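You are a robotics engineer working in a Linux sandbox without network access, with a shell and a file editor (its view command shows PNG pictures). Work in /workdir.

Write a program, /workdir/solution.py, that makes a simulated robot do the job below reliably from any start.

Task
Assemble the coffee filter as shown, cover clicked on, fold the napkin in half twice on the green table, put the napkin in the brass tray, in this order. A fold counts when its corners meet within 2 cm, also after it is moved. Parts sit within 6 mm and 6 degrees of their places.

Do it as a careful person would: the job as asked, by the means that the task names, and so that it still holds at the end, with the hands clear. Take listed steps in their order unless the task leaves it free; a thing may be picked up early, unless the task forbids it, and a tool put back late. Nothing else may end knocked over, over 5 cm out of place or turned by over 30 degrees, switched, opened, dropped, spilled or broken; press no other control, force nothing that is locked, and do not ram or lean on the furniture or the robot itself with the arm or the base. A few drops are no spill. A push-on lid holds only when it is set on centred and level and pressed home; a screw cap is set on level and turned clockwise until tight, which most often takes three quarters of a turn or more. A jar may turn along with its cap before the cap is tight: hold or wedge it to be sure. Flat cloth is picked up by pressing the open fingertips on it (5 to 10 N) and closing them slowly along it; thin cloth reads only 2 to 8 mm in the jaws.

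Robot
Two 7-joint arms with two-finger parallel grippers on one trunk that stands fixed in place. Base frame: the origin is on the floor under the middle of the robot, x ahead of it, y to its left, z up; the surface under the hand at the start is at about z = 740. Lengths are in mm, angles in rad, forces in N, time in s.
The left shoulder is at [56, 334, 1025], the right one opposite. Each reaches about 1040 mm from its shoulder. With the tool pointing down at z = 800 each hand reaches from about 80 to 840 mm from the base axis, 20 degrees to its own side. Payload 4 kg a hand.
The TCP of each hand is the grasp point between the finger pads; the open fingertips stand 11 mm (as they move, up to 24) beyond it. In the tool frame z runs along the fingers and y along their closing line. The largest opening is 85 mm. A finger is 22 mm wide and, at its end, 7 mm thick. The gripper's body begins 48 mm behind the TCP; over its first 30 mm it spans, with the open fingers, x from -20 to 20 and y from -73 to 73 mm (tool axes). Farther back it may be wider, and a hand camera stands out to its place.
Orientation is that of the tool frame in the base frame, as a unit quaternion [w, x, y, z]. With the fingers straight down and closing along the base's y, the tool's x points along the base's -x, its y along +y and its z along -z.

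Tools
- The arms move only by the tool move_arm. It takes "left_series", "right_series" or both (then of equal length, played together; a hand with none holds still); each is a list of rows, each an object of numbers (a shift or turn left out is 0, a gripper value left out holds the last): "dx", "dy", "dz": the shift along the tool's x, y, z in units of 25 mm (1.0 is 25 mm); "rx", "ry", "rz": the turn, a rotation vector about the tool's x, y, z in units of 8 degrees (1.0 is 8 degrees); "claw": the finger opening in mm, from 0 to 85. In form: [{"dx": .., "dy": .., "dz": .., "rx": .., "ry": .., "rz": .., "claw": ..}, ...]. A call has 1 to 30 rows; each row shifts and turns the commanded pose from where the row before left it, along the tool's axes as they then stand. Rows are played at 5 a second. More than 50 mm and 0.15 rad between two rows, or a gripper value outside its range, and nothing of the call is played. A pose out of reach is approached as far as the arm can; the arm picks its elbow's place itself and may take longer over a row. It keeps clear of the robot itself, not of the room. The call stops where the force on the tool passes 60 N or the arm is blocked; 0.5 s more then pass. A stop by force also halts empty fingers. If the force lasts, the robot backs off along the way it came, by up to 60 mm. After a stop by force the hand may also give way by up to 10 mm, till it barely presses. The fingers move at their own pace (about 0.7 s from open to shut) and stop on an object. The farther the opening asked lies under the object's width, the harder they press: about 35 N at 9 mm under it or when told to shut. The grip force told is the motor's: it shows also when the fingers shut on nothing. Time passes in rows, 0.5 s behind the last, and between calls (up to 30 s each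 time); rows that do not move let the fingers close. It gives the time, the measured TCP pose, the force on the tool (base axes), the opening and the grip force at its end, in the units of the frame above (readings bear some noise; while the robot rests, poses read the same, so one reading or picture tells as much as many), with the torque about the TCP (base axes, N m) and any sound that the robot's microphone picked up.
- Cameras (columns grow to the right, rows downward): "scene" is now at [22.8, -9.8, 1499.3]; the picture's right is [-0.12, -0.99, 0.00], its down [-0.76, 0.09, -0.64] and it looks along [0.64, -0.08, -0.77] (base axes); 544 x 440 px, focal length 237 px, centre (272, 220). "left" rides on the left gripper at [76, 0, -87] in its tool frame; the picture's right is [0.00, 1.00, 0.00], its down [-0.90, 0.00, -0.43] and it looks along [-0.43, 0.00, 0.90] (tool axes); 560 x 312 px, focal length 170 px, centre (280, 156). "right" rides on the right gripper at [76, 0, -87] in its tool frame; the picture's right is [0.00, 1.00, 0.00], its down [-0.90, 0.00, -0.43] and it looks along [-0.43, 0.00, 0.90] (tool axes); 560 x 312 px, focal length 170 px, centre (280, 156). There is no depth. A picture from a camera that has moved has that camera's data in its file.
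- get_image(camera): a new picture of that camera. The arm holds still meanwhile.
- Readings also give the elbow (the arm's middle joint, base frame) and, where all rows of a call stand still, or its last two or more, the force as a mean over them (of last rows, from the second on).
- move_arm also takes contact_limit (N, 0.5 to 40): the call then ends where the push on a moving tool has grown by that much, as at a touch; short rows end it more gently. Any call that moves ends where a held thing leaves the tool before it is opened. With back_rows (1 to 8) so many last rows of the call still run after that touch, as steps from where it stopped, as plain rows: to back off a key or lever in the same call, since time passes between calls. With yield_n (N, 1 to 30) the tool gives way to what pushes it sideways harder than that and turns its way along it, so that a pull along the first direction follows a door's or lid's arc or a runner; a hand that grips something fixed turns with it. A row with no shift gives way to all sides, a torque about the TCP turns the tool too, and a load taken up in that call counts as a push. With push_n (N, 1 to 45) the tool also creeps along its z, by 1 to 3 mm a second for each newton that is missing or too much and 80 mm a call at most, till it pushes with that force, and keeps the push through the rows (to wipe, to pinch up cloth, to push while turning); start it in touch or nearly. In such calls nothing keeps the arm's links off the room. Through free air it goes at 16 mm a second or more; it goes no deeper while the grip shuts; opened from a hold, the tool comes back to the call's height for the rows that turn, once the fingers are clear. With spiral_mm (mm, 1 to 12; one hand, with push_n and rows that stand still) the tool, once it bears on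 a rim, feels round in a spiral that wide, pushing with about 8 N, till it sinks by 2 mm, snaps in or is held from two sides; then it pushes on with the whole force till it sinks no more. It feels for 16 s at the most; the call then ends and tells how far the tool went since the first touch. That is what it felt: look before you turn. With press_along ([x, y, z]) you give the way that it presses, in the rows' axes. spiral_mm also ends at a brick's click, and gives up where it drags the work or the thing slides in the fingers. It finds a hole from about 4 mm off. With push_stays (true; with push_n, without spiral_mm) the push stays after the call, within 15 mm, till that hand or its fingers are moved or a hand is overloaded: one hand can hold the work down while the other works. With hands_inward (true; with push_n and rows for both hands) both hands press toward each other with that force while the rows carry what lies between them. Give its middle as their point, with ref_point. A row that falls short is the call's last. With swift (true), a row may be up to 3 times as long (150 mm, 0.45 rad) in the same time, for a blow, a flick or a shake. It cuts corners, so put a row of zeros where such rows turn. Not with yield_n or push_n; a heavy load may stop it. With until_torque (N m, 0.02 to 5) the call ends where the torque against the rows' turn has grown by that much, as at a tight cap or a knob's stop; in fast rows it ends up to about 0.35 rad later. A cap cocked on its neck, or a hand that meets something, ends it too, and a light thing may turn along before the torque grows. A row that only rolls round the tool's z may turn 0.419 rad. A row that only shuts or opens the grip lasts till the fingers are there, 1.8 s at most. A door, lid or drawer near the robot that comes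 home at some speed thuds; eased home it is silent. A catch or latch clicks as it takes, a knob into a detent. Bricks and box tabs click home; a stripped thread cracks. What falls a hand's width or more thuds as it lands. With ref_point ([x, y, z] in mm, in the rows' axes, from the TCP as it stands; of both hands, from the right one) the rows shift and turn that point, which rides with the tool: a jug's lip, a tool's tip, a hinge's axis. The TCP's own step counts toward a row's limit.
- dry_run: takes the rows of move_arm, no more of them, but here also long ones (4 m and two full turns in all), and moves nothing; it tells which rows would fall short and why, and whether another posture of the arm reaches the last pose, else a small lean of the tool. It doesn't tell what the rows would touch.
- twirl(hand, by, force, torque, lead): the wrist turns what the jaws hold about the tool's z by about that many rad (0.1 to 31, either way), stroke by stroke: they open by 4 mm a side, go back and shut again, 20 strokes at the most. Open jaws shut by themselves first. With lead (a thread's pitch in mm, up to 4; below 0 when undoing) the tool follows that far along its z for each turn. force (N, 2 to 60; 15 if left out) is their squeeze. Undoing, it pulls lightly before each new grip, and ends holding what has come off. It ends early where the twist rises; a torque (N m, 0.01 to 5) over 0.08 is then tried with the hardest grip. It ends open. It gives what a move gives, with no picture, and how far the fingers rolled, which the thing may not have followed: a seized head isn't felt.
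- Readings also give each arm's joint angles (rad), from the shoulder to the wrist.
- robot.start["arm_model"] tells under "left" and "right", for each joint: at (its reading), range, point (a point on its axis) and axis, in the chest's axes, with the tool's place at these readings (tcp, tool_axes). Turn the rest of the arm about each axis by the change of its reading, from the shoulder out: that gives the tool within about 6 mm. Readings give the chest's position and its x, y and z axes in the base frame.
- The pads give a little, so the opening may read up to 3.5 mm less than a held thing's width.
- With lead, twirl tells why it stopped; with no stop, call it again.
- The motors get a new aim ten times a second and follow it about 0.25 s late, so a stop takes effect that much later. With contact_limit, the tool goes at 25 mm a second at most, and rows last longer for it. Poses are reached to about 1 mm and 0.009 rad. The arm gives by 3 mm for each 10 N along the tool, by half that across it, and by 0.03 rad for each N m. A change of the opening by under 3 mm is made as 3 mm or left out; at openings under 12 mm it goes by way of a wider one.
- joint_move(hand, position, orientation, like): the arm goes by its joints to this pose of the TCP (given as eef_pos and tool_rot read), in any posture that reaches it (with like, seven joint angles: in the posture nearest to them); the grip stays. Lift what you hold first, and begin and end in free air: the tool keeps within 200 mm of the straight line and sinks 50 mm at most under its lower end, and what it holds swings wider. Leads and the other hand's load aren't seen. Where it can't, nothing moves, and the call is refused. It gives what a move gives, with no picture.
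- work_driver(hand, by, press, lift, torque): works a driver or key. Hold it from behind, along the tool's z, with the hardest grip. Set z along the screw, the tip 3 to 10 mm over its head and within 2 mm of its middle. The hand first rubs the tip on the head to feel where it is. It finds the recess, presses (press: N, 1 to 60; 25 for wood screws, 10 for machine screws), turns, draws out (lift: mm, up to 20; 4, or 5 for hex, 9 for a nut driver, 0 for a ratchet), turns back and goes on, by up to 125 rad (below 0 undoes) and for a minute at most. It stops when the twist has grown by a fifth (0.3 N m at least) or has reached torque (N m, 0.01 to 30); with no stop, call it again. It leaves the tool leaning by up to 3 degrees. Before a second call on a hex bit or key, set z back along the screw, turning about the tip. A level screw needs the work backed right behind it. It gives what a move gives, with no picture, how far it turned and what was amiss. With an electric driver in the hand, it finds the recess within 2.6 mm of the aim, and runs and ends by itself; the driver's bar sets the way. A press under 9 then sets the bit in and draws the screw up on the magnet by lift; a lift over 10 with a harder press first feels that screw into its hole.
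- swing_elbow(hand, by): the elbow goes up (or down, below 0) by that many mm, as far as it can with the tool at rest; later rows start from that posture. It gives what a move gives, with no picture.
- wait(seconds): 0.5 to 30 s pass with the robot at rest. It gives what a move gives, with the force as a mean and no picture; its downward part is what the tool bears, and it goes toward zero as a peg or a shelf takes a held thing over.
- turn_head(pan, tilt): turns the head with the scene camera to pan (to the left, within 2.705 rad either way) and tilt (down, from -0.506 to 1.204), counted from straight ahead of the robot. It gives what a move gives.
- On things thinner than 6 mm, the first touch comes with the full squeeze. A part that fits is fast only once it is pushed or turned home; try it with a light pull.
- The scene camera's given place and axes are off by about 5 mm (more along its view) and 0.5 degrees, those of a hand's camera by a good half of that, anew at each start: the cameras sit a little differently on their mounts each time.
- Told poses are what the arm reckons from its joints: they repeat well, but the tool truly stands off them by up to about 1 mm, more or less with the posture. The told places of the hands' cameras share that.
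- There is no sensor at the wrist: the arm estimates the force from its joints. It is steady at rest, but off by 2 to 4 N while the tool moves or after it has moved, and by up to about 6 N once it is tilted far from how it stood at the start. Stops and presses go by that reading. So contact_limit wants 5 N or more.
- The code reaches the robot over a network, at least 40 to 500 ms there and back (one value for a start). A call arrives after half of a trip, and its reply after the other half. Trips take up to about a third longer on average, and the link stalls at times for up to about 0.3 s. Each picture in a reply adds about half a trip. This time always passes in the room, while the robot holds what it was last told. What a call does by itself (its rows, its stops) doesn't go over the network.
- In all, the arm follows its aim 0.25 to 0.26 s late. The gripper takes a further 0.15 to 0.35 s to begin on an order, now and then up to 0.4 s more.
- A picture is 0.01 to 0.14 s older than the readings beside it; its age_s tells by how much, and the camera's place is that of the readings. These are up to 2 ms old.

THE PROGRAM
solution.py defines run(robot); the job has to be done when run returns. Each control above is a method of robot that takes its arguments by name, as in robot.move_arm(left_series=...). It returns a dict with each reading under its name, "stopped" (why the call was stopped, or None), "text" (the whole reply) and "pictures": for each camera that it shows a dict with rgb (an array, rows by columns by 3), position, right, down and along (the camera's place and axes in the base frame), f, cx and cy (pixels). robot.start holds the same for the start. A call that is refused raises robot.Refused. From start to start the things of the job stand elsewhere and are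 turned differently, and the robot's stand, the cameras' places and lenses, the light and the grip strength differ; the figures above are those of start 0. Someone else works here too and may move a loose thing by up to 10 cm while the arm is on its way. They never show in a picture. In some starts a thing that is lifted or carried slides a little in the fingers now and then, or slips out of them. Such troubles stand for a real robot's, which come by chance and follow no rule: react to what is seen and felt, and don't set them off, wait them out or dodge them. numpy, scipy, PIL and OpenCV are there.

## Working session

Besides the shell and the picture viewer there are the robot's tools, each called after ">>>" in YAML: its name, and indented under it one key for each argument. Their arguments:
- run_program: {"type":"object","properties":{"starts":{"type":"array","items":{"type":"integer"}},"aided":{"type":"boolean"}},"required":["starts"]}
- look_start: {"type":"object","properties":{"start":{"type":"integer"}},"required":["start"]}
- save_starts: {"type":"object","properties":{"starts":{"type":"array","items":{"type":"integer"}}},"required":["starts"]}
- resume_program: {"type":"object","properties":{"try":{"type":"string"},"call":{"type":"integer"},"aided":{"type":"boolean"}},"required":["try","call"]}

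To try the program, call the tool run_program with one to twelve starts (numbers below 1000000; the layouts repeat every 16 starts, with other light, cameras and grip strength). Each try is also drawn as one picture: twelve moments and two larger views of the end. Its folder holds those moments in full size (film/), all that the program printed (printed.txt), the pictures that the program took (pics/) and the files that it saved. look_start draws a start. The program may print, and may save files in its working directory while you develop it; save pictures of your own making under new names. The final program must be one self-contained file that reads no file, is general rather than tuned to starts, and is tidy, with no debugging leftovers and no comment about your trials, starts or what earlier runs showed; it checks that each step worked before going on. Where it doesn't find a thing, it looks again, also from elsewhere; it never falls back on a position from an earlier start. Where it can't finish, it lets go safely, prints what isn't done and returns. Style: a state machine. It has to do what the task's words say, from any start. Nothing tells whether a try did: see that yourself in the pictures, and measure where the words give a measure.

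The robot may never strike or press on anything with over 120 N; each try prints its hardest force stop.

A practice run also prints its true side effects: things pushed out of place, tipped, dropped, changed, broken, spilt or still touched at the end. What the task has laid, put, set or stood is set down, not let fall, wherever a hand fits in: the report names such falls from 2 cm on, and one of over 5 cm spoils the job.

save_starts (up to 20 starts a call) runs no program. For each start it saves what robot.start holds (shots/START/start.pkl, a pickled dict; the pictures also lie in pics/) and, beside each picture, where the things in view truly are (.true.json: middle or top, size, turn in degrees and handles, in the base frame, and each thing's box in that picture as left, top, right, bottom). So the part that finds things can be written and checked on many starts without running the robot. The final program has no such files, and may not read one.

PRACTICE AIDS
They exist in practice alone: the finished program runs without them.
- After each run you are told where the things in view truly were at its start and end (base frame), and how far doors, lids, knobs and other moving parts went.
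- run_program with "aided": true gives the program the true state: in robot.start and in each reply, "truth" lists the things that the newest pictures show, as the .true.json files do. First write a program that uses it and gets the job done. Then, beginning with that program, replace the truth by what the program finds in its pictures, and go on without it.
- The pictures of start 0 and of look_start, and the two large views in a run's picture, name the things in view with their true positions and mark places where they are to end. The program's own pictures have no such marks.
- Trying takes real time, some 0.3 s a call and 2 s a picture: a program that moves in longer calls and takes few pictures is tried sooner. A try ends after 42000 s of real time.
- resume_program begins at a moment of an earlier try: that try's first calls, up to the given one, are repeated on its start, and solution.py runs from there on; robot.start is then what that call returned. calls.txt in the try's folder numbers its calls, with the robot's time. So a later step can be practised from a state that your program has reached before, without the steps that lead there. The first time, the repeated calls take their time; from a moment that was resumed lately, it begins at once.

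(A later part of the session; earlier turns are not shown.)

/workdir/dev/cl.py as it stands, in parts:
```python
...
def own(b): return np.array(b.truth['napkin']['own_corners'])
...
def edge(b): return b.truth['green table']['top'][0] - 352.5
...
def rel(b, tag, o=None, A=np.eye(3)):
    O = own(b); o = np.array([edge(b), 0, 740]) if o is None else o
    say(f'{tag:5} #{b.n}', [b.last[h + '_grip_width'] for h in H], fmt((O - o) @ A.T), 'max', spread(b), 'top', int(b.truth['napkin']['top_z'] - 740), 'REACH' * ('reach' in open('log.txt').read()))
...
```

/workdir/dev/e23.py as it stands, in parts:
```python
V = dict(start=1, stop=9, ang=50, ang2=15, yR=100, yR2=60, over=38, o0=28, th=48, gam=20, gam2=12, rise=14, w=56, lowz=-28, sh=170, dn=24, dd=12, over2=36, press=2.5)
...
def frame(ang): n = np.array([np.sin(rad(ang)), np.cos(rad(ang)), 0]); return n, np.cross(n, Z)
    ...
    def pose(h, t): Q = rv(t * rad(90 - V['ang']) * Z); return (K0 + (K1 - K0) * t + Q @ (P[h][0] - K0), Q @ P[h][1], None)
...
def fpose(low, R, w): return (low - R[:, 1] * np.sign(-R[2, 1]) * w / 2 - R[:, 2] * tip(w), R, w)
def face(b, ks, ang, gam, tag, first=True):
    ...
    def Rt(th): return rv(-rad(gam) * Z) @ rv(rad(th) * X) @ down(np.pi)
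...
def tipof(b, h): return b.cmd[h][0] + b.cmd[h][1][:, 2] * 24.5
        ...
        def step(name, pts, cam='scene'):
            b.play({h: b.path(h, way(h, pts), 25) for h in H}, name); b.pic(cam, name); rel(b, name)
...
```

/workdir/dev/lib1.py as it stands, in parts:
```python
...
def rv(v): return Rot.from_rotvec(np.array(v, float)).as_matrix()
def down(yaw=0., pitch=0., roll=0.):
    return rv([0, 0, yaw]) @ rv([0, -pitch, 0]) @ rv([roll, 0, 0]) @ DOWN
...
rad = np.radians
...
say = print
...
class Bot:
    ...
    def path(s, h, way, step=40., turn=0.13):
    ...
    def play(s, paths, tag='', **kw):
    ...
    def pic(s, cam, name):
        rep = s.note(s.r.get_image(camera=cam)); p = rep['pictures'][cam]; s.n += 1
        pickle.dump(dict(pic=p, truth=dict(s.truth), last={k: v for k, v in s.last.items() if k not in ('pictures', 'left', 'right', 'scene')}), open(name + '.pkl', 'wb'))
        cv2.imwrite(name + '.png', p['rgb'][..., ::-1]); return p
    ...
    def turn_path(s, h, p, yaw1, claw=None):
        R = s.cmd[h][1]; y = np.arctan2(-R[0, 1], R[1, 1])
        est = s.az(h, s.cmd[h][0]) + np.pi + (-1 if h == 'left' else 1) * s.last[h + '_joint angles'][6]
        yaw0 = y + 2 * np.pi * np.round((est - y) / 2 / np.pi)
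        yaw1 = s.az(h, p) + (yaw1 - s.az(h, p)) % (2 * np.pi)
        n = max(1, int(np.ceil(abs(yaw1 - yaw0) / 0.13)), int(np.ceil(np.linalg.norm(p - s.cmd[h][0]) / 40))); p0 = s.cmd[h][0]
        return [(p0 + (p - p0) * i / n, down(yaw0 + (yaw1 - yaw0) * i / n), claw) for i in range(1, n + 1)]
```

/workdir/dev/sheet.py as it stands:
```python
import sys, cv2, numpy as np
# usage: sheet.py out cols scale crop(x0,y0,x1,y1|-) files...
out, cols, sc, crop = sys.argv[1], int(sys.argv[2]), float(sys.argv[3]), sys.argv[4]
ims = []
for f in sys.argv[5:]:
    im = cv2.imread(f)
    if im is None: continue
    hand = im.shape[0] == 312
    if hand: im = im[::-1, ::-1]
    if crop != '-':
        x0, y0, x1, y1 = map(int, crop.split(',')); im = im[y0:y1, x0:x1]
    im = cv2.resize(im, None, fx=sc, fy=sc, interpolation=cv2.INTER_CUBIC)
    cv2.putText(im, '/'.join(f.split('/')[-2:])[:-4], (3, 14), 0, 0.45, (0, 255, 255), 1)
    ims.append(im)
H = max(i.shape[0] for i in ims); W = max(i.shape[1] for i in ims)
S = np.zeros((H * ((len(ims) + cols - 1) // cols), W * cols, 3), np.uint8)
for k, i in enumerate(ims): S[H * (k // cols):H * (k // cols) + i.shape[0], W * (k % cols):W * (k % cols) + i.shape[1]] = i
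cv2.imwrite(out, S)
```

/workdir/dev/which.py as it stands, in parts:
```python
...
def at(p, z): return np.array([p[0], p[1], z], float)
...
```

```bash
cd /workdir && cat dev/lib1.py dev/which.py dev/cl.py dev/mk.sh dev/e23.py
```

```text
import numpy as np, cv2, pickle, time
from scipy.spatial.transform import Rotation as Rot

def quat_R(q):
    return Rot.from_quat([q[1], q[2], q[3], q[0]]).as_matrix()
def R_quat(R):
    x, y, z, w = Rot.from_matrix(R).as_quat(); return [float(v) for v in (w, x, y, z)]
DOWN = np.diag([-1., 1., -1.])
CAM = np.array([76., 0, -87])
def rv(v): return Rot.from_rotvec(np.array(v, float)).as_matrix()
def down(yaw=0., pitch=0., roll=0.):
    return rv([0, 0, yaw]) @ rv([0, -pitch, 0]) @ rv([roll, 0, 0]) @ DOWN
def tip(w): return 11 + 57.15 * (np.cos(np.arcsin(w / 114.3 - 0.092)) - 0.759)
rad = np.radians
def unit(v): return np.array(v, float) / np.linalg.norm(v)
_log = open('log.txt', 'w')
say = print
def print(*a): say(*a, file=_log, flush=True)
KNOWN = ('time', 'left_', 'right_', 'chest', 'head', 'left joints', 'right joints')

class Bot:
    def __init__(s, robot):
        s.r = robot; s.last = robot.start; s.truth = {}; s.n = 0
        s.note(robot.start)
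        s.cmd = {h: s.pose(h) for h in ('left', 'right')}
    def note(s, rep):
        if 'left_eef_pos' in rep: s.last = rep
        for t in rep.get('truth') or []: s.truth[t['name']] = t
        return rep
    def pose(s, h):
        return np.array(s.last[h + '_eef_pos'], float), quat_R(s.last[h + '_tool_rot'])
    def path(s, h, way, step=40., turn=0.13):
        p, R = s.cmd[h]; out = []
        for w in way:
            p1 = np.array(w[0], float); R1 = R if len(w) < 2 or w[1] is None else w[1]
            r = Rot.from_matrix(R.T @ R1).as_rotvec()
            n = max(1, int(np.ceil(max(np.linalg.norm(p1 - p) / step, np.linalg.norm(r) / turn))))
            for i in range(1, n + 1):
                out.append((p + (p1 - p) * i / n, R @ rv(r * i / n), w[2] if len(w) > 2 else None))
            p, R = p1, R1
        return out
    def rows(s, h, poses):
        p, R = s.cmd[h]; rows = []
        for p1, R1, claw in poses:
            t = R.T @ (p1 - p) / 25.; r = Rot.from_matrix(R.T @ R1).as_rotvec() / rad(8)
            row = dict(zip(('dx', 'dy', 'dz', 'rx', 'ry', 'rz'), map(float, [*t, *r])))
            if claw is not None: row['claw'] = float(claw)
            rows.append(row); p, R = p1, R1
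        return rows
    def play(s, paths, tag='', **kw):
        n = max(map(len, paths.values()))
        paths = {h: list(v) + [v[-1]] * (n - len(v)) for h, v in paths.items()}
        for i in range(0, n, 30):
            part = {h: v[i:i + 30] for h, v in paths.items()}
            rep = s.note(s.r.move_arm(**{h + '_series': s.rows(h, v) for h, v in part.items()}, **kw)); s.n += 1
            for h, v in part.items():
                s.cmd[h] = v[-1][:2]
                if 'out of reach' in rep['text']:
                    say('REACH', tag, [l[:200] for l in rep['text'].split('\n') if 'reach' in l]); s.show(rep, paths, tag); raise SystemError('reach')
                if rep['stopped']:
                    if 'contact_limit' not in kw: say('STOP', tag, str(rep['stopped'])[:100])
                    k = int(np.argmin([np.linalg.norm(q[0] - s.pose(h)[0]) for q in v]))
                    s.cmd[h] = (s.pose(h)[0], v[k][1])
            if rep['stopped']: break
        s.show(rep, paths, tag)
        return rep
    def show(s, rep, hands, tag=''):
        for h in hands:
            p, R = s.pose(h)
            print(f"#{s.n} {rep['time']} {tag} {h} at {p} err {np.round(p - s.cmd[h][0], 1)} {np.round(np.degrees(Rot.from_matrix(R @ s.cmd[h][1].T).magnitude()), 1)}deg F {rep[h + '_force']} w {rep[h + '_grip_width']} g {rep[h + '_grip_force']}")
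        for l in rep['text'].split('\n'):
            if not l.startswith(KNOWN): print('    |', l[:110])
    def go(s, h, p, R=None, claw=None, step=40., tag='go', **kw):
        return s.play({h: s.path(h, [(p, R, claw)], step)}, tag, **kw)
    def claw(s, h, ws, tag='claw', **kw):
        return s.play({h: [(*s.cmd[h], w) for w in ws]}, tag, **kw)
    def pic(s, cam, name):
        rep = s.note(s.r.get_image(camera=cam)); p = rep['pictures'][cam]; s.n += 1
        pickle.dump(dict(pic=p, truth=dict(s.truth), last={k: v for k, v in s.last.items() if k not in ('pictures', 'left', 'right', 'scene')}), open(name + '.pkl', 'wb'))
        cv2.imwrite(name + '.png', p['rgb'][..., ::-1]); return p
    def nap(s):
        t = s.truth['napkin']; c = np.array(t['own_corners']); print('   NAP', c.astype(int).tolist(), 'top', t['top_z'], 'open', t['lies_open'], {k: v for k, v in t.items() if k not in ('name', 'corners', 'own_corners', 'top_z', 'lies_open', 'centre')})
    def corners(s):
        c = np.array(s.truth['napkin']['own_corners']); m = c.mean(0)
        if not hasattr(s, 'idx'):
            f = lambda a, b: np.argmax((c - m) @ [a, b, 0])
            s.idx = dict(nl=f(-1, 1), nr=f(-1, -1), fl=f(1, 1), fr=f(1, -1))
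        return {k: c[i] for k, i in s.idx.items()}
    def az(s, h, p): return np.arctan2(p[1] - (334 if h == 'left' else -334), p[0] - 58)
    def turn_path(s, h, p, yaw1, claw=None):
        R = s.cmd[h][1]; y = np.arctan2(-R[0, 1], R[1, 1])
        est = s.az(h, s.cmd[h][0]) + np.pi + (-1 if h == 'left' else 1) * s.last[h + '_joint angles'][6]
        yaw0 = y + 2 * np.pi * np.round((est - y) / 2 / np.pi)
        yaw1 = s.az(h, p) + (yaw1 - s.az(h, p)) % (2 * np.pi)
        n = max(1, int(np.ceil(abs(yaw1 - yaw0) / 0.13)), int(np.ceil(np.linalg.norm(p - s.cmd[h][0]) / 40))); p0 = s.cmd[h][0]
        return [(p0 + (p - p0) * i / n, down(yaw0 + (yaw1 - yaw0) * i / n), claw) for i in range(1, n + 1)]

NAPC = {0: [642.0, -95.0], 1: [467.0, -62.0], 2: [460.0, 22.0], 3: [619.0, 38.0], 4: [609.0, -9.0], 5: [679.0, -12.0], 6: [458.0, 67.0], 7: [457.0, 80.0], 8: [522.0, 89.0], 9: [555.0, 23.0], 10: [552.0, 74.0], 11: [532.0, -63.0], 12: [442.0, 27.0], 13: [643.0, -51.0], 14: [554.0, 88.0], 15: [609.0, 79.0]}
def which(b): return min(NAPC, key=lambda s: np.linalg.norm(np.array(NAPC[s]) - b.truth['napkin']['centre'][:2]))
Z = np.array([0, 0, 1.])
def at(p, z): return np.array([p[0], p[1], z], float)
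def arc(p0, p1, height, n=16):
    return [p0 + (p1 - p0) * (1 - np.cos(t)) / 2 + Z * height * np.sin(t) ** 1.3 for t in np.linspace(0, np.pi, n + 1)[1:].clip(0, np.pi - 1e-9)]
def gaps(b, tag):
    C = b.corners(); b.nap()
    say(tag, 'nl-fl', (C['nl'] - C['fl']).astype(int), 'nr-fr', (C['nr'] - C['fr']).astype(int), 'fr-fl', (C['fr'] - C['fl']).astype(int),
        'max', int(max(np.linalg.norm(p - q) for p in C.values() for q in C.values())))
H = ('left', 'right'); sg = dict(left=1, right=-1); X = np.array([1., 0, 0]); Y = np.array([0, 1., 0])
def pinch(b, g, W0, push=8, lay=1, rate=5.5):
    b.play({h: b.path(h, [(at(g[h], 740 + 1.5 * lay + k + 11 * abs(b.cmd[h][1][2, 0])) - b.cmd[h][1][:, 2] * tip(W0),) for k in (12, 5, 1.5)]) for h in g}, 'down')
    ws = [W0] * 3 + list(np.linspace(W0, 13, int((W0 - 13) / rate) + 2)[1:]) + [0]
    b.play({h: [(*b.cmd[h], w) for w in ws] for h in g}, 'pinch', push_n=push)
    for h in g: b.cmd[h] = (at(b.cmd[h][0], b.pose(h)[0][2] - 4.5), b.cmd[h][1])
def own(b): return np.array(b.truth['napkin']['own_corners'])
def fmt(o): return ' | '.join(' '.join(str(int(round(x))) for x in q) for q in o)
def tp(p, R, w=None): return (np.array(p, float) - R[:, 2] * 24.5, R, w)
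def edge(b): return b.truth['green table']['top'][0] - 352.5
def spread(b): O = own(b); return int(max(np.linalg.norm(p - q) for p in O for q in O))
def rel(b, tag, o=None, A=np.eye(3)):
    O = own(b); o = np.array([edge(b), 0, 740]) if o is None else o
    say(f'{tag:5} #{b.n}', [b.last[h + '_grip_width'] for h in H], fmt((O - o) @ A.T), 'max', spread(b), 'top', int(b.truth['napkin']['top_z'] - 740), 'REACH' * ('reach' in open('log.txt').read()))
def fold1(b):
    C = b.corners(); u = unit(at(C['fr'] + C['fl'] - C['nr'] - C['nl'], 0)); v = np.cross(Z, u); a = np.arctan2(u[1], u[0])
    N = dict(left='nl', right='nr'); F = dict(left='fl', right='fr'); W0 = 56; xe = edge(b); c = sum(C.values()) / 4
    off = {h: sg[h] * (171.5 - V['ins'][h == 'right']) for h in H}
    g = {h: c + off[h] * v + u * V['du'][h == 'right'] for h in H}; yc = c[1] + V['shift']
    b.play({h: b.turn_path(h, at(g[h], 850), a + sg[h] * rad(90), W0) for h in H}, 'to')
    pinch(b, g, W0)
    R = {h: down(sg[h] * rad(90)) for h in H}
    def way(h, pts): return [tp([xe + s, yc + off[h], 740 + z], R[h]) for s, z in pts]
    b.play({h: b.path(h, [(at(g[h], 805),), (at(g[h], 942),)] + way(h, [(-25, 185), (-25, 125)]), 25) for h in H}, 'lift')
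    e = 160 + V['margin']
    b.play({h: b.path(h, way(h, [(40, 95), (e - 35, 20), (e, 12)]), 20) for h in H}, 'lay')
    b.play({h: [(*b.cmd[h], 20)] for h in H}, 'open')
    b.play({h: b.path(h, [(b.cmd[h][0] + Z * 40,), (b.cmd[h][0] + Z * 120 - X * 80,)], 25) for h in H}, 'up')
    b.pic('left', 'f1'); O = own(b); say('fold1', b.n, 'T-B', fmt([O[0] - O[3], O[1] - O[2]]), 'edge', int(O[:, 0].mean() - xe), 'top', int(b.truth['napkin']['top_z'] - 740))
#!/bin/bash
# mk.sh eN 'dict(...)'
cd /workdir; (cat dev/lib1.py dev/which.py dev/cl.py; echo "VARIANT = ${2:-dict()}"; cat dev/$1.py) > solution.py
V = dict(start=1, stop=9, ang=50, ang2=15, yR=100, yR2=60, over=38, o0=28, th=48, gam=20, gam2=12, rise=14, w=56, lowz=-28, sh=170, dn=24, dd=12, over2=36, press=2.5)
V.update(VARIANT)
def frame(ang): n = np.array([np.sin(rad(ang)), np.cos(rad(ang)), 0]); return n, np.cross(n, Z)
def offs(b, tag, ang):
    n, d = frame(ang); O = own(b); say(tag, 'T-B(d,n)', fmt(np.array([O[0] - O[3], O[1] - O[2]]) @ np.array([d, n]).T)); rel(b, tag)
def fold1w(b):
    C = b.corners(); u = unit(at(C['fr'] + C['fl'] - C['nr'] - C['nl'], 0)); v = np.cross(Z, u); a = np.arctan2(u[1], u[0]); W0 = 44; xe = edge(b); c = sum(C.values()) / 4
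    g = dict(left=c + 143 * v - u, right=c - 156.5 * v + 3.5 * u); off = dict(left=143, right=-156.5); yc = V['yR'] - 100
    b.play({h: b.turn_path(h, at(g[h], 850), a + sg[h] * rad(90), W0) for h in H}, 'to')
    pinch(b, g, W0)
    def way(h, pts): return [tp([xe + s, yc + off[h], 740 + z], down(sg[h] * rad(90))) for s, z in pts]
    b.play({h: b.path(h, [(at(g[h], 805),), (at(g[h], 942),)] + way(h, [(-25, 185), (-25, 115)]), 25) for h in H}, 'lift')
    e = 146 - V['o0']
    b.play({h: b.path(h, way(h, [(30, 80), (e - 35, 22), (e, 12)]), 20) for h in H}, 'lay')
    b.play({'right': [(*b.cmd['right'], 20)]}, 'open')
    g = np.array([xe + 48, yc - 140, 743.])
    b.play({'right': b.path('right', [(b.cmd['right'][0] + Z * 40,), (at(g, 810), None, 50)], 25)}, 'up'); b.pic('right', 'f0'); offs(b, 'lay', 90)
    b.play({'right': b.path('right', [(g + Z * (tip(50) + k),) for k in (10, 3, 0, -V['press'])])}, 'press')
    P = dict(b.cmd); K0 = at((own(b)[0] + own(b)[3]) / 2, 740); K1 = np.array([xe - V['over'], V['yR'], 740])
    def pose(h, t): Q = rv(t * rad(90 - V['ang']) * Z); return (K0 + (K1 - K0) * t + Q @ (P[h][0] - K0), Q @ P[h][1], None)
    b.play({h: [pose(h, t) for t in (1 - np.cos(np.linspace(0, np.pi, 21)[1:])) / 2] for h in H}, 'turn')
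    b.play({'right': b.path('right', [(b.cmd['right'][0] + Z * 20,), (b.cmd['right'][0] + Z * 130,)], 25)}, 'up')
    b.pic('scene', 'f1'); offs(b, 'turn', V['ang'])
def fpose(low, R, w): return (low - R[:, 1] * np.sign(-R[2, 1]) * w / 2 - R[:, 2] * tip(w), R, w)
def face(b, ks, ang, gam, tag, first=True):
    xe = edge(b); n, d = frame(ang); O = own(b)[ks]; K = at(n * (O @ n).max() + d * (O @ d).max(), 740)
    R = rv(-rad(gam) * Z) @ rv(rad(V['th']) * X) @ down(np.pi); w = V['w']; e = frame(gam)[0]
    want = K + n * V['dn'] + d * V['dd']; low = at(want, 740 + V['lowz']); low[0] = min(low[0], xe - 15)
    if first: b.play({'right': b.turn_path('right', b.cmd['right'][0] + Z * 30, np.pi - rad(gam), w)}, 'turn')
    def Rt(th): return rv(-rad(gam) * Z) @ rv(rad(th) * X) @ down(np.pi)
    b.play({'right': b.path('right', [fpose(at(low - e * 48, 800), Rt(30), w)] * first + [fpose(at(low - e * 48, 760), Rt(33), w), fpose(low - e * 44, Rt(38), w)])}, 'lean')
    b.play({'right': b.path('right', [fpose(low, R, w)], 20)}, 'in'); b.pic('right', tag + '0')
    low1 = at(want, 740 + V['rise'])
    b.play({'right': b.path('right', [fpose(at(low, 745), R, w), fpose(low1, R, w)], 10)}, 'rise'); b.pic('right', tag + '1')
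    b.play({'right': [fpose(low1, R, x) for x in (48, 39, 30, 21, 13)] + [(fpose(low1, R, 2)[0], R, 0)] * 4}, 'shut'); b.pic('right', tag + '2'); rel(b, 'grip', low1, np.array([d, n, Z]))
def tipof(b, h): return b.cmd[h][0] + b.cmd[h][1][:, 2] * 24.5
def run(robot):
    b = Bot(robot); say(VARIANT); A, B = V['ang'], V['ang2']
    if V['start'] > 1: b.pic('scene', 's')
    if V['start'] <= 1: robot.turn_head(pan=0, tilt=1.1); b.n += 1; fold1w(b)
    if V['start'] <= 2 <= V['stop']: face(b, [0, 3], A, V['gam'], 'g')
    xe = edge(b); n, d = frame(B)
    if V['start'] <= 3 <= V['stop']:
        P = dict(b.cmd); K = tipof(b, 'right') - frame(A)[0] * V['dn'] - frame(A)[1] * (V['dd'] + 3); K[2] = 740; K2 = np.array([xe - V['over2'], V['yR2'], 740.])
        def way(h, pts):
            out = []
            for s, z, t in pts:
                Q = rv(t * rad(A - B) * Z); out.append((K + (K2 - K) * t + Q @ (P[h][0] - K) + frame(A + (B - A) * t)[1] * s + Z * (z - 14), Q @ P[h][1]))
            return out
        def step(name, pts, cam='scene'):
            b.play({h: b.path(h, way(h, pts), 25) for h in H}, name); b.pic(cam, name); rel(b, name)
        step('w2', [(10, 60, 0), (60, 200, 0), (50, 345, 0), (-75, 345, 1), (-75, 265, 1)])
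        step('w3', [(20, 225, 1), (V['sh'] - 20, 125, 1), (V['sh'], 115, 1)])
        O = own(b); K2 = at((O[1] + O[2]) / 2, 740); s = V['sh'] - (K2 - [xe - V['over2'], V['yR2'], 740]) @ d
        step('w4', [(s - 30, 135, 1), (100, 115, 1), (30, 50, 1)], 'right')
        step('w5', [(0, 16, 1)], 'right')
        O = own(b); K2 += at(O[1] + O[2] - O[0] - O[3], 0) / 2 - n * V.get('flop', 6); step('w6', [(0, 12, 1)], 'right')
    if V['start'] <= 4 <= V['stop']:
        R = b.cmd['right'][1]; low = tipof(b, 'right'); e = unit(at(R[:, 2], 0))
        b.play({'right': [fpose(low, R, 16)] * 2 + b.path('right', [fpose(low - e * 12 - Z * 6, R, 16), fpose(low - e * 50 - Z * 6, R, 16)], 10)}, 'off')
        b.play({'left': [(*b.cmd['left'], 20)]}, 'open'); b.play({'left': b.path('left', [(b.cmd['left'][0] + Z * 40,), (b.cmd['left'][0] + Z * 150 + Y * 60,)], 25)}, 'up')
        b.pic('right', 'r0'); b.pic('scene', 'r1'); rel(b, 'fold2')
    if V['start'] <= 5 <= V['stop']: face(b, [0, 1, 2, 3], B, V['gam2'], 'h', False)
    if V['start'] <= 6 <= V['stop']:
        t = b.truth['brass tray']; c = at(t['centre'], 744); ty = (t['yaw'] + 45) % 90 - 45; n2, d2 = frame(-ty); dg = (n2 + d2) / 2 ** .5
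        R = b.cmd['right'][1]; R2 = rv(rad(B + ty) * Z) @ R; p = tipof(b, 'right')
        b.play({'right': b.path('right', [tp(p + (n + d) * 10 + Z * 50, R), tp(p + (n + d) * 80 + Z * 170, R), tp(p + (n + d) * 100 + Z * 260, R)], 25)}, 'lift'); b.pic('scene', 'c0'); rel(b, 'lift')
        def way(pts): return [tp(c + dg * s + Z * z, R2) for s, z in pts]
        b.play({'right': b.path('right', way([(150, 265), (150, 235)]), 30)}, 'over'); b.pic('scene', 'c1')
        b.play({'right': b.path('right', way([(100, 190), (-60, 50), (-95, 32)]), 20)}, 'lay'); b.pic('scene', 'c2'); rel(b, 'lay', c)
        low = tipof(b, 'right'); e = unit(at(R2[:, 2], 0))
        b.play({'right': [fpose(low, R2, 16)] * 2 + b.path('right', [fpose(low - e * 40, R2, 16), fpose(low - e * 60 + Z * 100, R2, 16)], 15)}, 'off'); b.pic('right', 'c3'); b.pic('scene', 'c4'); rel(b, 'end', c)
```

```bash
cd /workdir && cat runs/051_start9/printed.txt && python dev/sheet.py /tmp/s.png 3 0.85 - runs/051_start9/{g0,g1,g2,w4,w5,w6,r0,h0,h2}.png && python dev/sheet.py /tmp/s2.png 3 0.85 - runs/051_start9/{f1,w2,w3,r1,c0,c4}.png
```

```text
{}
lay T-B(d,n) -11 -2 | -8 -8
lay   #10 [2.0, 50.0] -22 177 -19 | -24 -167 -22 | -16 -175 -11 | -20 166 -17 max 352 top 26 
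turn T-B(d,n) -7 -6 | -2 -14
turn  #14 [2.0, 50.0] -40 99 -27 | 166 -168 2 | 178 -161 1 | -30 97 -19 max 340 top 26 
grip  #22 [2.0, 2.0] -8 -33 20 | 316 -44 -12 | 318 -31 -13 | -1 -22 14 max 327 top 43 
w2    #24 [2.0, 2.0] -104 69 285 | -64 50 -7 | -80 69 -16 | -94 78 279 max 301 top 289 
w3    #26 [2.0, 2.0] 132 6 135 | -22 30 -26 | -26 49 -29 | 144 15 128 max 233 top 139 
w4    #28 [2.0, 2.0] 8 21 70 | -24 32 -33 | -26 52 -36 | 20 30 64 max 115 top 74 
w5    #30 [2.0, 2.0] -20 29 36 | -30 33 -31 | -36 51 -28 | -10 38 30 max 69 top 41 
w6    #32 [2.0, 2.0] -38 31 32 | -12 34 -54 | -20 54 -55 | -28 40 26 max 91 top 37 
fold2 #37 [20.1, 16.0] -36 28 -34 | -16 15 -48 | -28 23 -44 | -24 26 -23 max 28 top 26 
grip  #44 [20.1, 2.7] -49 -45 10 | -10 -40 -70 | -11 -23 -22 | -4 2 -4 max 89 top 39 
lift  #46 [20.1, 2.7] 70 81 279 | 54 19 62 | 108 95 270 | 124 117 269 max 239 top 298 
lay   #50 [20.1, 2.7] -116 -112 41 | -4 -117 1 | -77 -84 1 | -70 -65 26 max 119 top 59 
end   #53 [20.1, 15.6] -109 -120 23 | -5 -117 1 | -104 -103 1 | -87 -116 1 max 106 top 47 
```

View /tmp/s.png

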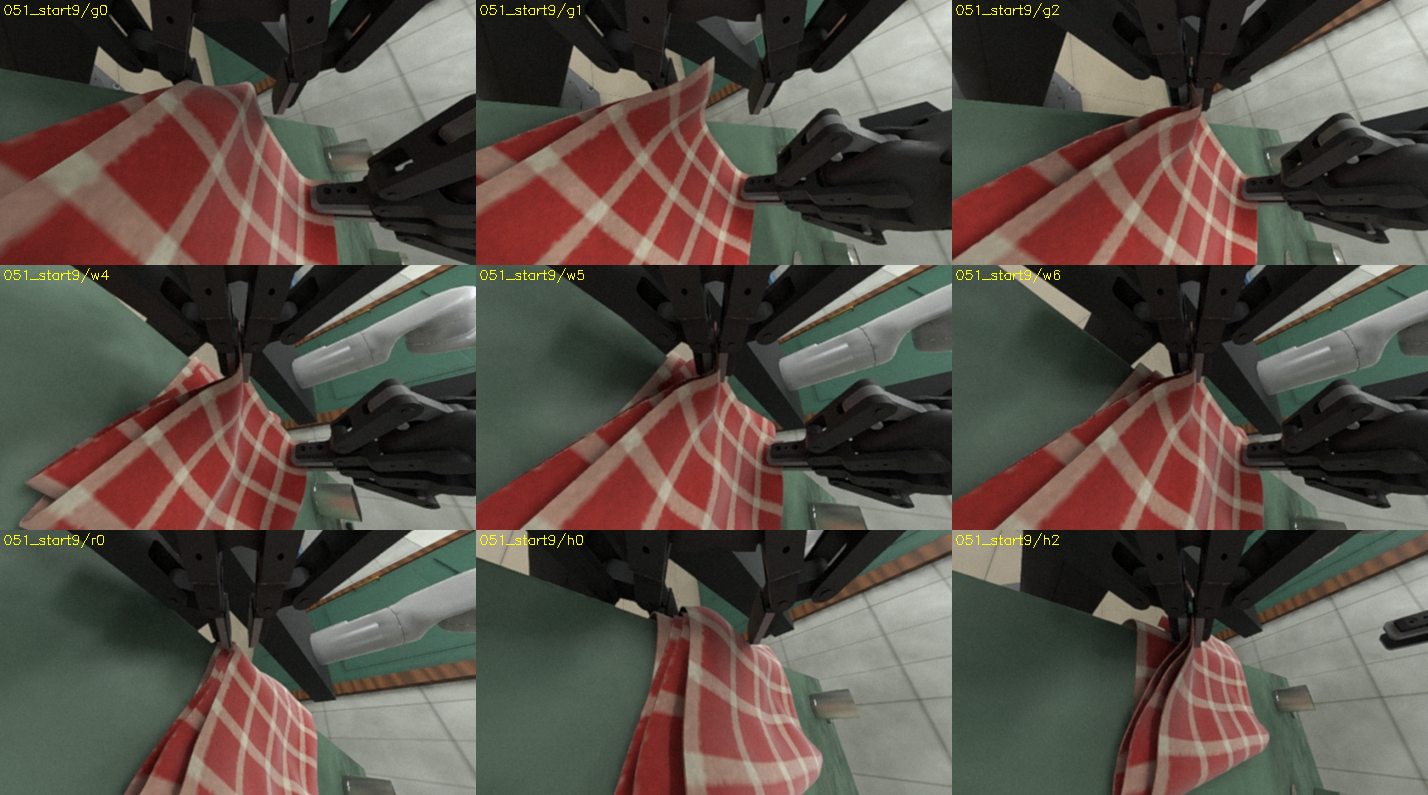

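View /tmp/s2.png

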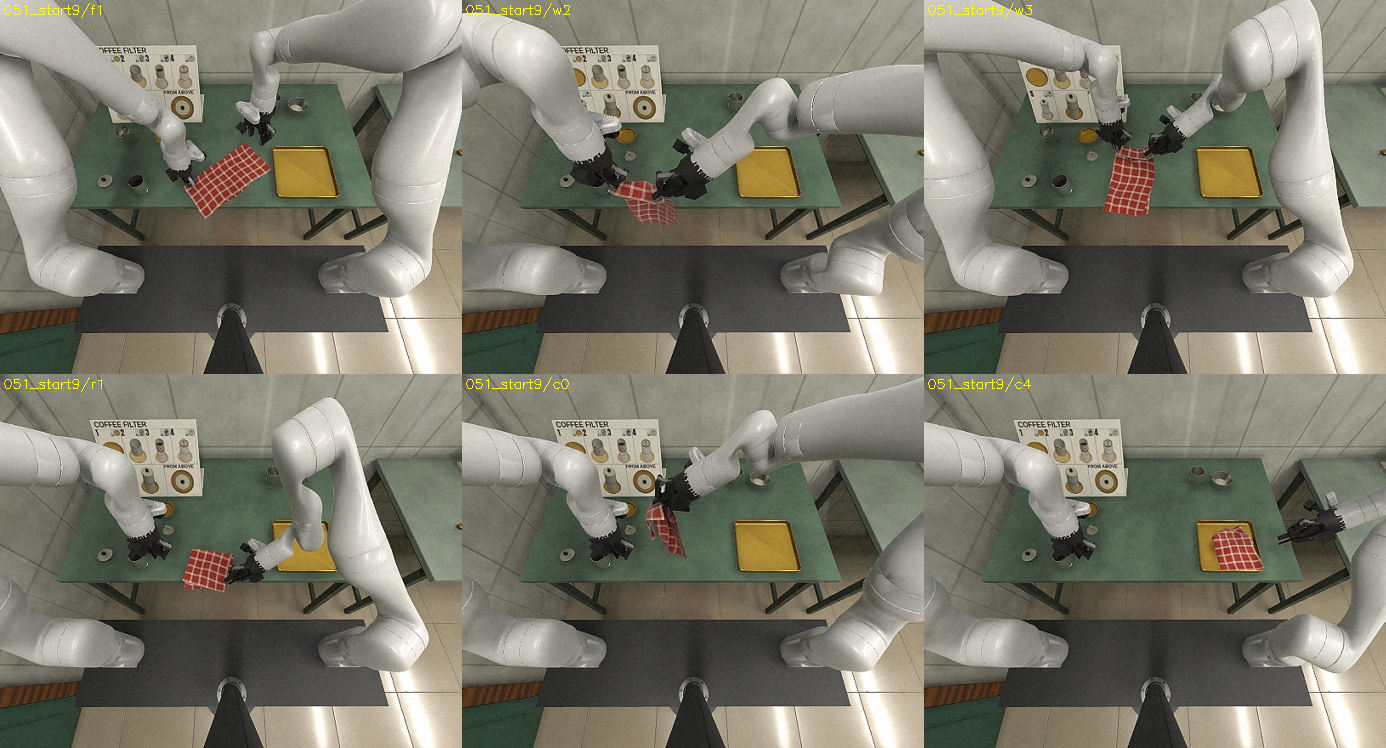

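```bash
cd /workdir
python - <<'E'
s=open('/workdir/dev/e23.py').read()
s=s.replace("over=38, o0=28, th=48, gam=20, gam2=12, rise=14, w=56, lowz=-28, sh=170, dn=24, dd=12, over2=36, press=2.5)","over=24, o0=-6, th=48, gam=20, gam2=12, rise=14, w=56, lowz=-20, sh=240, dn=18, dd=10, over2=36, press=2.5, over3=22, z6=8, flop=4)")
s=s.replace("step('w6', [(0, 12, 1)], 'right')","step('w6', [(0, V['z6'], 1)], 'right')").replace("V.get('flop', 6)","V['flop']")
s=s.replace("b.play({'right': [fpose(low, R, 16)] * 2 + b.path('right', [fpose(low - e * 12 - Z * 6, R, 16), fpose(low - e * 50 - Z * 6, R, 16)], 10)}, 'off')",
"b.play({'right': [fpose(low, R, 16)] * 4 + b.path('right', [fpose(low - e * 12, R, 16), fpose(low - e * 40, R, 16), fpose(low - e * 45 + Z * 20, R, 16)], 10)}, 'off'); b.pic('right', 'r'); rel(b, 'off')")
s=s.replace("    if V['start'] <= 5 <= V['stop']: face(b, [0, 1, 2, 3], B, V['gam2'], 'h', False)\n",
"""    if V['start'] <= 5 <= V['stop']:
        O = own(b); K = at(n * (O @ n).mean() + d * (O @ d).mean(), 740); dg = (n + d) / 2 ** .5; g = K + dg * 70; R = b.cmd['right'][1]; go = -dg * (K[0] - xe + V['over3']) / dg[0]
        b.play({'right': b.path('right', [fpose(tipof(b, 'right') + Z * 25, R, 30), fpose(g + Z * 45, R, 30)], 25)}, 'over')
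        b.play({'right': b.path('right', [fpose(g + Z * 15, R, 30), fpose(g + Z * 0, R, 30)], 5)}, 'press', contact_limit=6); g = tipof(b, 'right'); g = b.cmd['right'][0]; say('F', b.last['right_force'], b.pose('right')[0] - g)
        b.play({'right': b.path('right', [(g + go,)], 8)}, 'drag'); b.play({'right': b.path('right', [(g + go + Z * 30,)], 15)}, 'up'); b.pic('right', 'd0'); rel(b, 'drag')
        face(b, [0, 1, 2, 3], B, V['gam2'], 'h', False)
""")
s=s.replace("[fpose(at(low - e * 48, 800), Rt(30), w)] * first +","[fpose(at(low - e * 48, 800 if first else 785), Rt(30 if first else 40), w)] +")
open('/workdir/dev/e25.py','w').write(s)
E
dev/mk.sh e25 "dict(stop=4)"
```

```text
(no output)
```

>>> run_program:
  starts: [9]
  aided: true

```text
start 9: the program ran to its end; ended at 76 s after 38 calls; force stops 0; side effects: none; picture: runs/052_start9/film.png
truly, at the start (base frame, mm): drip saucer middle [650.0, 302.0, 746.0], turned 10.0 degrees; filter pot middle [634.0, 467.0, 770.0], turned 102.0 degrees; coffee chamber middle [385.0, 354.0, 773.0], turned 152.0 degrees; plunger middle [542.0, 271.0, 756.0], turned -29.0 degrees; filter cover middle [418.0, 506.0, 752.0], turned -131.0 degrees; napkin middle [555.0, 23.0, 740.0], its own corners [[371.0, 192.0, 741.0], [389.0, -150.0, 741.0], [730.0, -139.0, 741.0], [712.0, 203.0, 741.0]], 100% lying open; green table top [662.0, 50.0, 740.0], turned -90.0 degrees; tray top [460.0, -294.0, 744.0], turned -91.0 degrees; brass tray middle [460.0, -294.0, 751.0], turned -91.0 degrees; leaflet middle [832.0, 348.0, 873.0], turned -89.0 degrees
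truly, at the end (base frame, mm): drip saucer middle [650.0, 302.0, 746.0], turned 10.0 degrees; filter pot middle [634.0, 467.0, 770.0], turned 102.0 degrees; coffee chamber middle [385.0, 354.0, 773.0], turned 152.0 degrees; plunger middle [542.0, 271.0, 756.0], turned -29.0 degrees; filter cover middle [418.0, 506.0, 752.0], turned -131.0 degrees; napkin middle [438.0, 131.0, 745.0], its own corners [[338.0, 55.0, 741.0], [352.0, 59.0, 741.0], [343.0, 80.0, 741.0], [347.0, 74.0, 741.0]], 27% lying open; green table top [662.0, 50.0, 740.0], turned -90.0 degrees; tray top [460.0, -295.0, 744.0], turned -91.0 degrees; brass tray middle [460.0, -295.0, 751.0], turned -91.0 degrees
{'stop': 4}
lay T-B(d,n) -8 -6 | -6 -12
lay   #10 [2.0, 50.0] 2 175 1 | 4 -169 1 | 16 -175 1 | 8 167 1 max 350 top 26 
turn T-B(d,n) -8 -10 | -4 -8
turn  #14 [2.0, 50.0] -26 105 0 | 194 -159 2 | 202 -157 1 | -14 105 -1 max 347 top 26 
grip  #22 [2.0, 1.7] 7 -22 18 | 325 -30 -12 | 330 -21 -13 | 11 -4 6 max 324 top 37 
w2    #24 [2.0, 1.7] -90 70 284 | -60 99 -34 | -84 124 -41 | -82 86 272 max 329 top 285 
w3    #26 [2.0, 1.7] 214 -11 133 | 26 66 1 | 20 88 1 | 222 5 121 max 253 top 134 
w4    #28 [2.0, 1.7] 70 60 68 | 44 58 1 | 36 79 1 | 78 76 56 max 77 top 69 
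w5    #30 [2.0, 1.7] 40 68 34 | 44 60 1 | 34 81 1 | 48 84 22 max 35 top 37 
w6    #32 [2.0, 1.7] 34 59 26 | 44 59 1 | 32 79 0 | 42 75 14 max 32 top 28 
off   #34 [2.0, 15.6] 30 55 1 | 42 59 1 | 32 80 1 | 38 74 1 max 25 top 26 
fold2 #38 [20.1, 15.6] 28 55 1 | 42 59 1 | 34 80 1 | 38 74 1 max 25 top 29
```

```bash
cd /workdir && cat dev/rect.py | head -30; python dev/sheet.py /tmp/s.png 3 0.85 - runs/052_start9/{f0,g0,g1,g2,w4,w5,w6,r,r0}.png
```

```text
import numpy as np, cv2, pickle, sys
def project(p, P):
    d = P - np.array(p['position']); z = d @ np.array(p['along'])
    return np.stack([p['cx'] + p['f'] * (d @ np.array(p['right'])) / z, p['cy'] + p['f'] * (d @ np.array(p['down'])) / z], -1), z
def rect(p, c, half=230, z=741, s=1.5):
    n = int(2 * half * s); a = (np.arange(n) - n / 2 + .5) / s
    X, Y = np.meshgrid(c[0] - a, c[1] - a, indexing='ij')
    uv, d = project(p, np.stack([X, Y, np.full_like(X, z)], -1)); uv[d < 1] = -9
    return cv2.remap(p['rgb'], (uv[..., 0] - .5).astype('f4'), (uv[..., 1] - .5).astype('f4'), cv2.INTER_LINEAR)
if __name__ == '__main__':
    out, half, s, cols = sys.argv[1], float(sys.argv[2]), float(sys.argv[3]), int(sys.argv[4]); ims = []
    for f in sys.argv[5:]:
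        d = pickle.load(open(f, 'rb')); t = d['truth']['napkin']; c = t['centre']
        im = rect(d['pic'], c, half, s=s)[..., ::-1].copy(); n = len(im)
        for i, q in enumerate(t['own_corners']):
            xy = (int(n / 2 - (q[1] - c[1]) * s), int(n / 2 - (q[0] - c[0]) * s)); cv2.circle(im, xy, 2, [(255, 0, 0), (255, 255, 0), (0, 255, 255), (255, 0, 255)][i], -1)
        cv2.putText(im, f[-20:-4], (2, 12), 0, .45, (0, 255, 255)); ims.append(im)
    while len(ims) % cols: ims.append(ims[0] * 0)
    cv2.imwrite(out, np.vstack([np.hstack(ims[i:i + cols]) for i in range(0, len(ims), cols)]))
```

View /tmp/s.png

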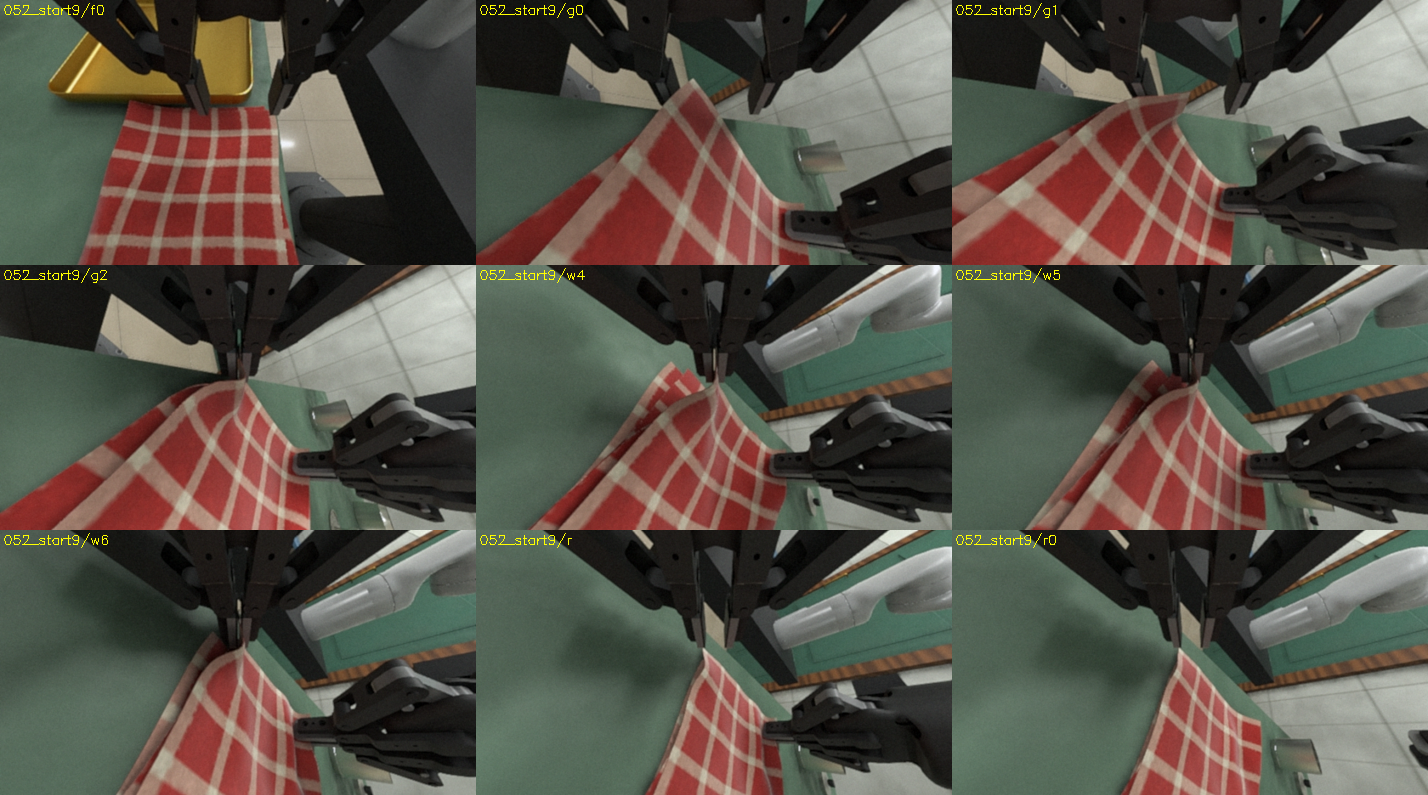

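```bash
cd /workdir
python - <<'E'
s=open('/workdir/dev/e25.py').read()
i=s.index("def face(b"); j=s.index("def tipof")
s=s[:i]+'''def face(b, ks, ang, gam, tag, first=True):
    xe = edge(b); n, d = frame(ang); O = own(b)[ks]; w = V['w']; e = frame(gam)[0]
    def Rt(th): return rv(-rad(gam) * Z) @ rv(rad(th) * X) @ down(np.pi)
    R = Rt(V['th']); low = np.array([xe - 14.5, 0, 740 + V['lowz']]); low[1] = ((O @ e).max() + V['deep'] - low @ e) / e[1]
    if first: b.play({'right': b.turn_path('right', b.cmd['right'][0] + Z * 30, np.pi - rad(gam), w)}, 'turn')
    b.play({'right': b.path('right', [fpose(at(low - e * 48, 800 if first else 785), Rt(30 if first else 40), w)] + [fpose(at(low - e * 48, 760), Rt(33), w), fpose(low - e * 44, Rt(38), w)])}, 'lean')
    b.play({'right': b.path('right', [fpose(low, R, w)], 20)}, 'in'); b.pic('right', tag + '0')
    low1 = at(low, 740 + V['rise']); A = np.array([R[:, 0], -R[:, 2], R[:, 1]])
    b.play({'right': b.path('right', [fpose(low1, R, w)], 6)}, 'rise'); b.pic('right', tag + '1'); rel(b, 'rise', low1, A)
    b.play({'right': [fpose(low1, R, x) for x in (48, 39, 30, 21, 13)] + [(fpose(low1, R, 2)[0], R, 0)] * 4}, 'shut'); b.pic('right', tag + '2'); rel(b, 'grip', low1, A)
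    b.grip = O.mean(0) - low1
'''+s[j:]
s=s.replace("rise=14","rise=3, deep=14").replace("K = tipof(b, 'right') - frame(A)[0] * V['dn'] - frame(A)[1] * (V['dd'] + 3); K[2] = 740","K = at(tipof(b, 'right') + b.grip, 740)")
s=s.replace("+ Z * (z - 14), Q @ P[h][1])","+ Z * (z - 24.5 * 0 - (V['rise'] if h == 'right' else 14) + (h == 'left') * 4), Q @ P[h][1])").replace("flop=4","flop=-3")
s=s.replace("K2 += at(O[1] + O[2] - O[0] - O[3], 0) / 2 - n * V['flop']","K2 += at(O[1] + O[2] - O[0] - O[3], 0) / 2 - n * V['flop'] + d * 4")
open('/workdir/dev/e25.py','w').write(s)
E
dev/mk.sh e25 "dict(start=2, stop=4)"
```

```text
(no output)
```

>>> resume_program:
  try: "052_start9"
  call: 14
  aided: true

```text
start 9: the program ran to its end; ended at 78 s after 25 calls; force stops 0; side effects: none; picture: runs/053_start9/film.png
truly, at the start (base frame, mm): drip saucer middle [650.0, 302.0, 746.0], turned 10.0 degrees; filter pot middle [634.0, 467.0, 770.0], turned 102.0 degrees; coffee chamber middle [385.0, 354.0, 773.0], turned 152.0 degrees; plunger middle [542.0, 271.0, 756.0], turned -29.0 degrees; filter cover middle [418.0, 506.0, 752.0], turned -131.0 degrees; napkin middle [555.0, 23.0, 740.0], its own corners [[371.0, 192.0, 741.0], [389.0, -150.0, 741.0], [730.0, -139.0, 741.0], [712.0, 203.0, 741.0]], 100% lying open; green table top [662.0, 50.0, 740.0], turned -90.0 degrees; tray top [460.0, -294.0, 744.0], turned -91.0 degrees; brass tray middle [460.0, -294.0, 751.0], turned -91.0 degrees; leaflet middle [832.0, 348.0, 873.0], turned -89.0 degrees
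truly, at the end (base frame, mm): drip saucer middle [650.0, 302.0, 746.0], turned 10.0 degrees; filter pot middle [634.0, 467.0, 770.0], turned 102.0 degrees; coffee chamber middle [385.0, 354.0, 773.0], turned 152.0 degrees; plunger middle [542.0, 271.0, 756.0], turned -29.0 degrees; filter cover middle [418.0, 506.0, 752.0], turned -131.0 degrees; napkin middle [417.0, 135.0, 748.0], its own corners [[296.0, 21.0, 735.0], [355.0, 46.0, 741.0], [337.0, 83.0, 741.0], [452.0, 253.0, 741.0]], 32% lying open; green table top [662.0, 50.0, 740.0], turned -90.0 degrees; tray top [460.0, -295.0, 744.0], turned -91.0 degrees; brass tray middle [460.0, -295.0, 751.0], turned -91.0 degrees
{'start': 2, 'stop': 4}
rise  #7 [2.0, 56.1] 2 25 -8 | 291 141 129 | 299 137 126 | 10 17 -1 max 344 top 26 
grip  #9 [2.0, 1.7] 4 28 1 | 290 142 129 | 299 137 126 | 11 15 3 max 338 top 26 
w2    #11 [2.0, 1.4] -102 75 283 | -54 116 -37 | -44 156 -54 | -48 269 129 max 351 top 285 
w3    #13 [2.0, 1.4] 200 -5 132 | 24 107 1 | 22 147 1 | 240 240 25 max 270 top 135 
w4    #15 [2.0, 1.4] 58 115 67 | 76 87 1 | 58 124 1 | 238 283 34 max 256 top 70 
w5    #17 [2.0, 1.4] 28 123 34 | 74 88 1 | 56 124 1 | 218 298 2 max 260 top 36 
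w6    #19 [2.0, 1.4] -24 21 27 | 44 46 1 | 28 83 1 | 136 251 1 max 281 top 34 
off   #21 [2.0, 16.3] -14 18 -6 | 46 46 1 | 28 83 1 | 136 252 1 max 278 top 32 
fold2 #25 [20.1, 16.3] -14 21 -5 | 46 46 1 | 28 83 1 | 142 253 1 max 279 top 33
```

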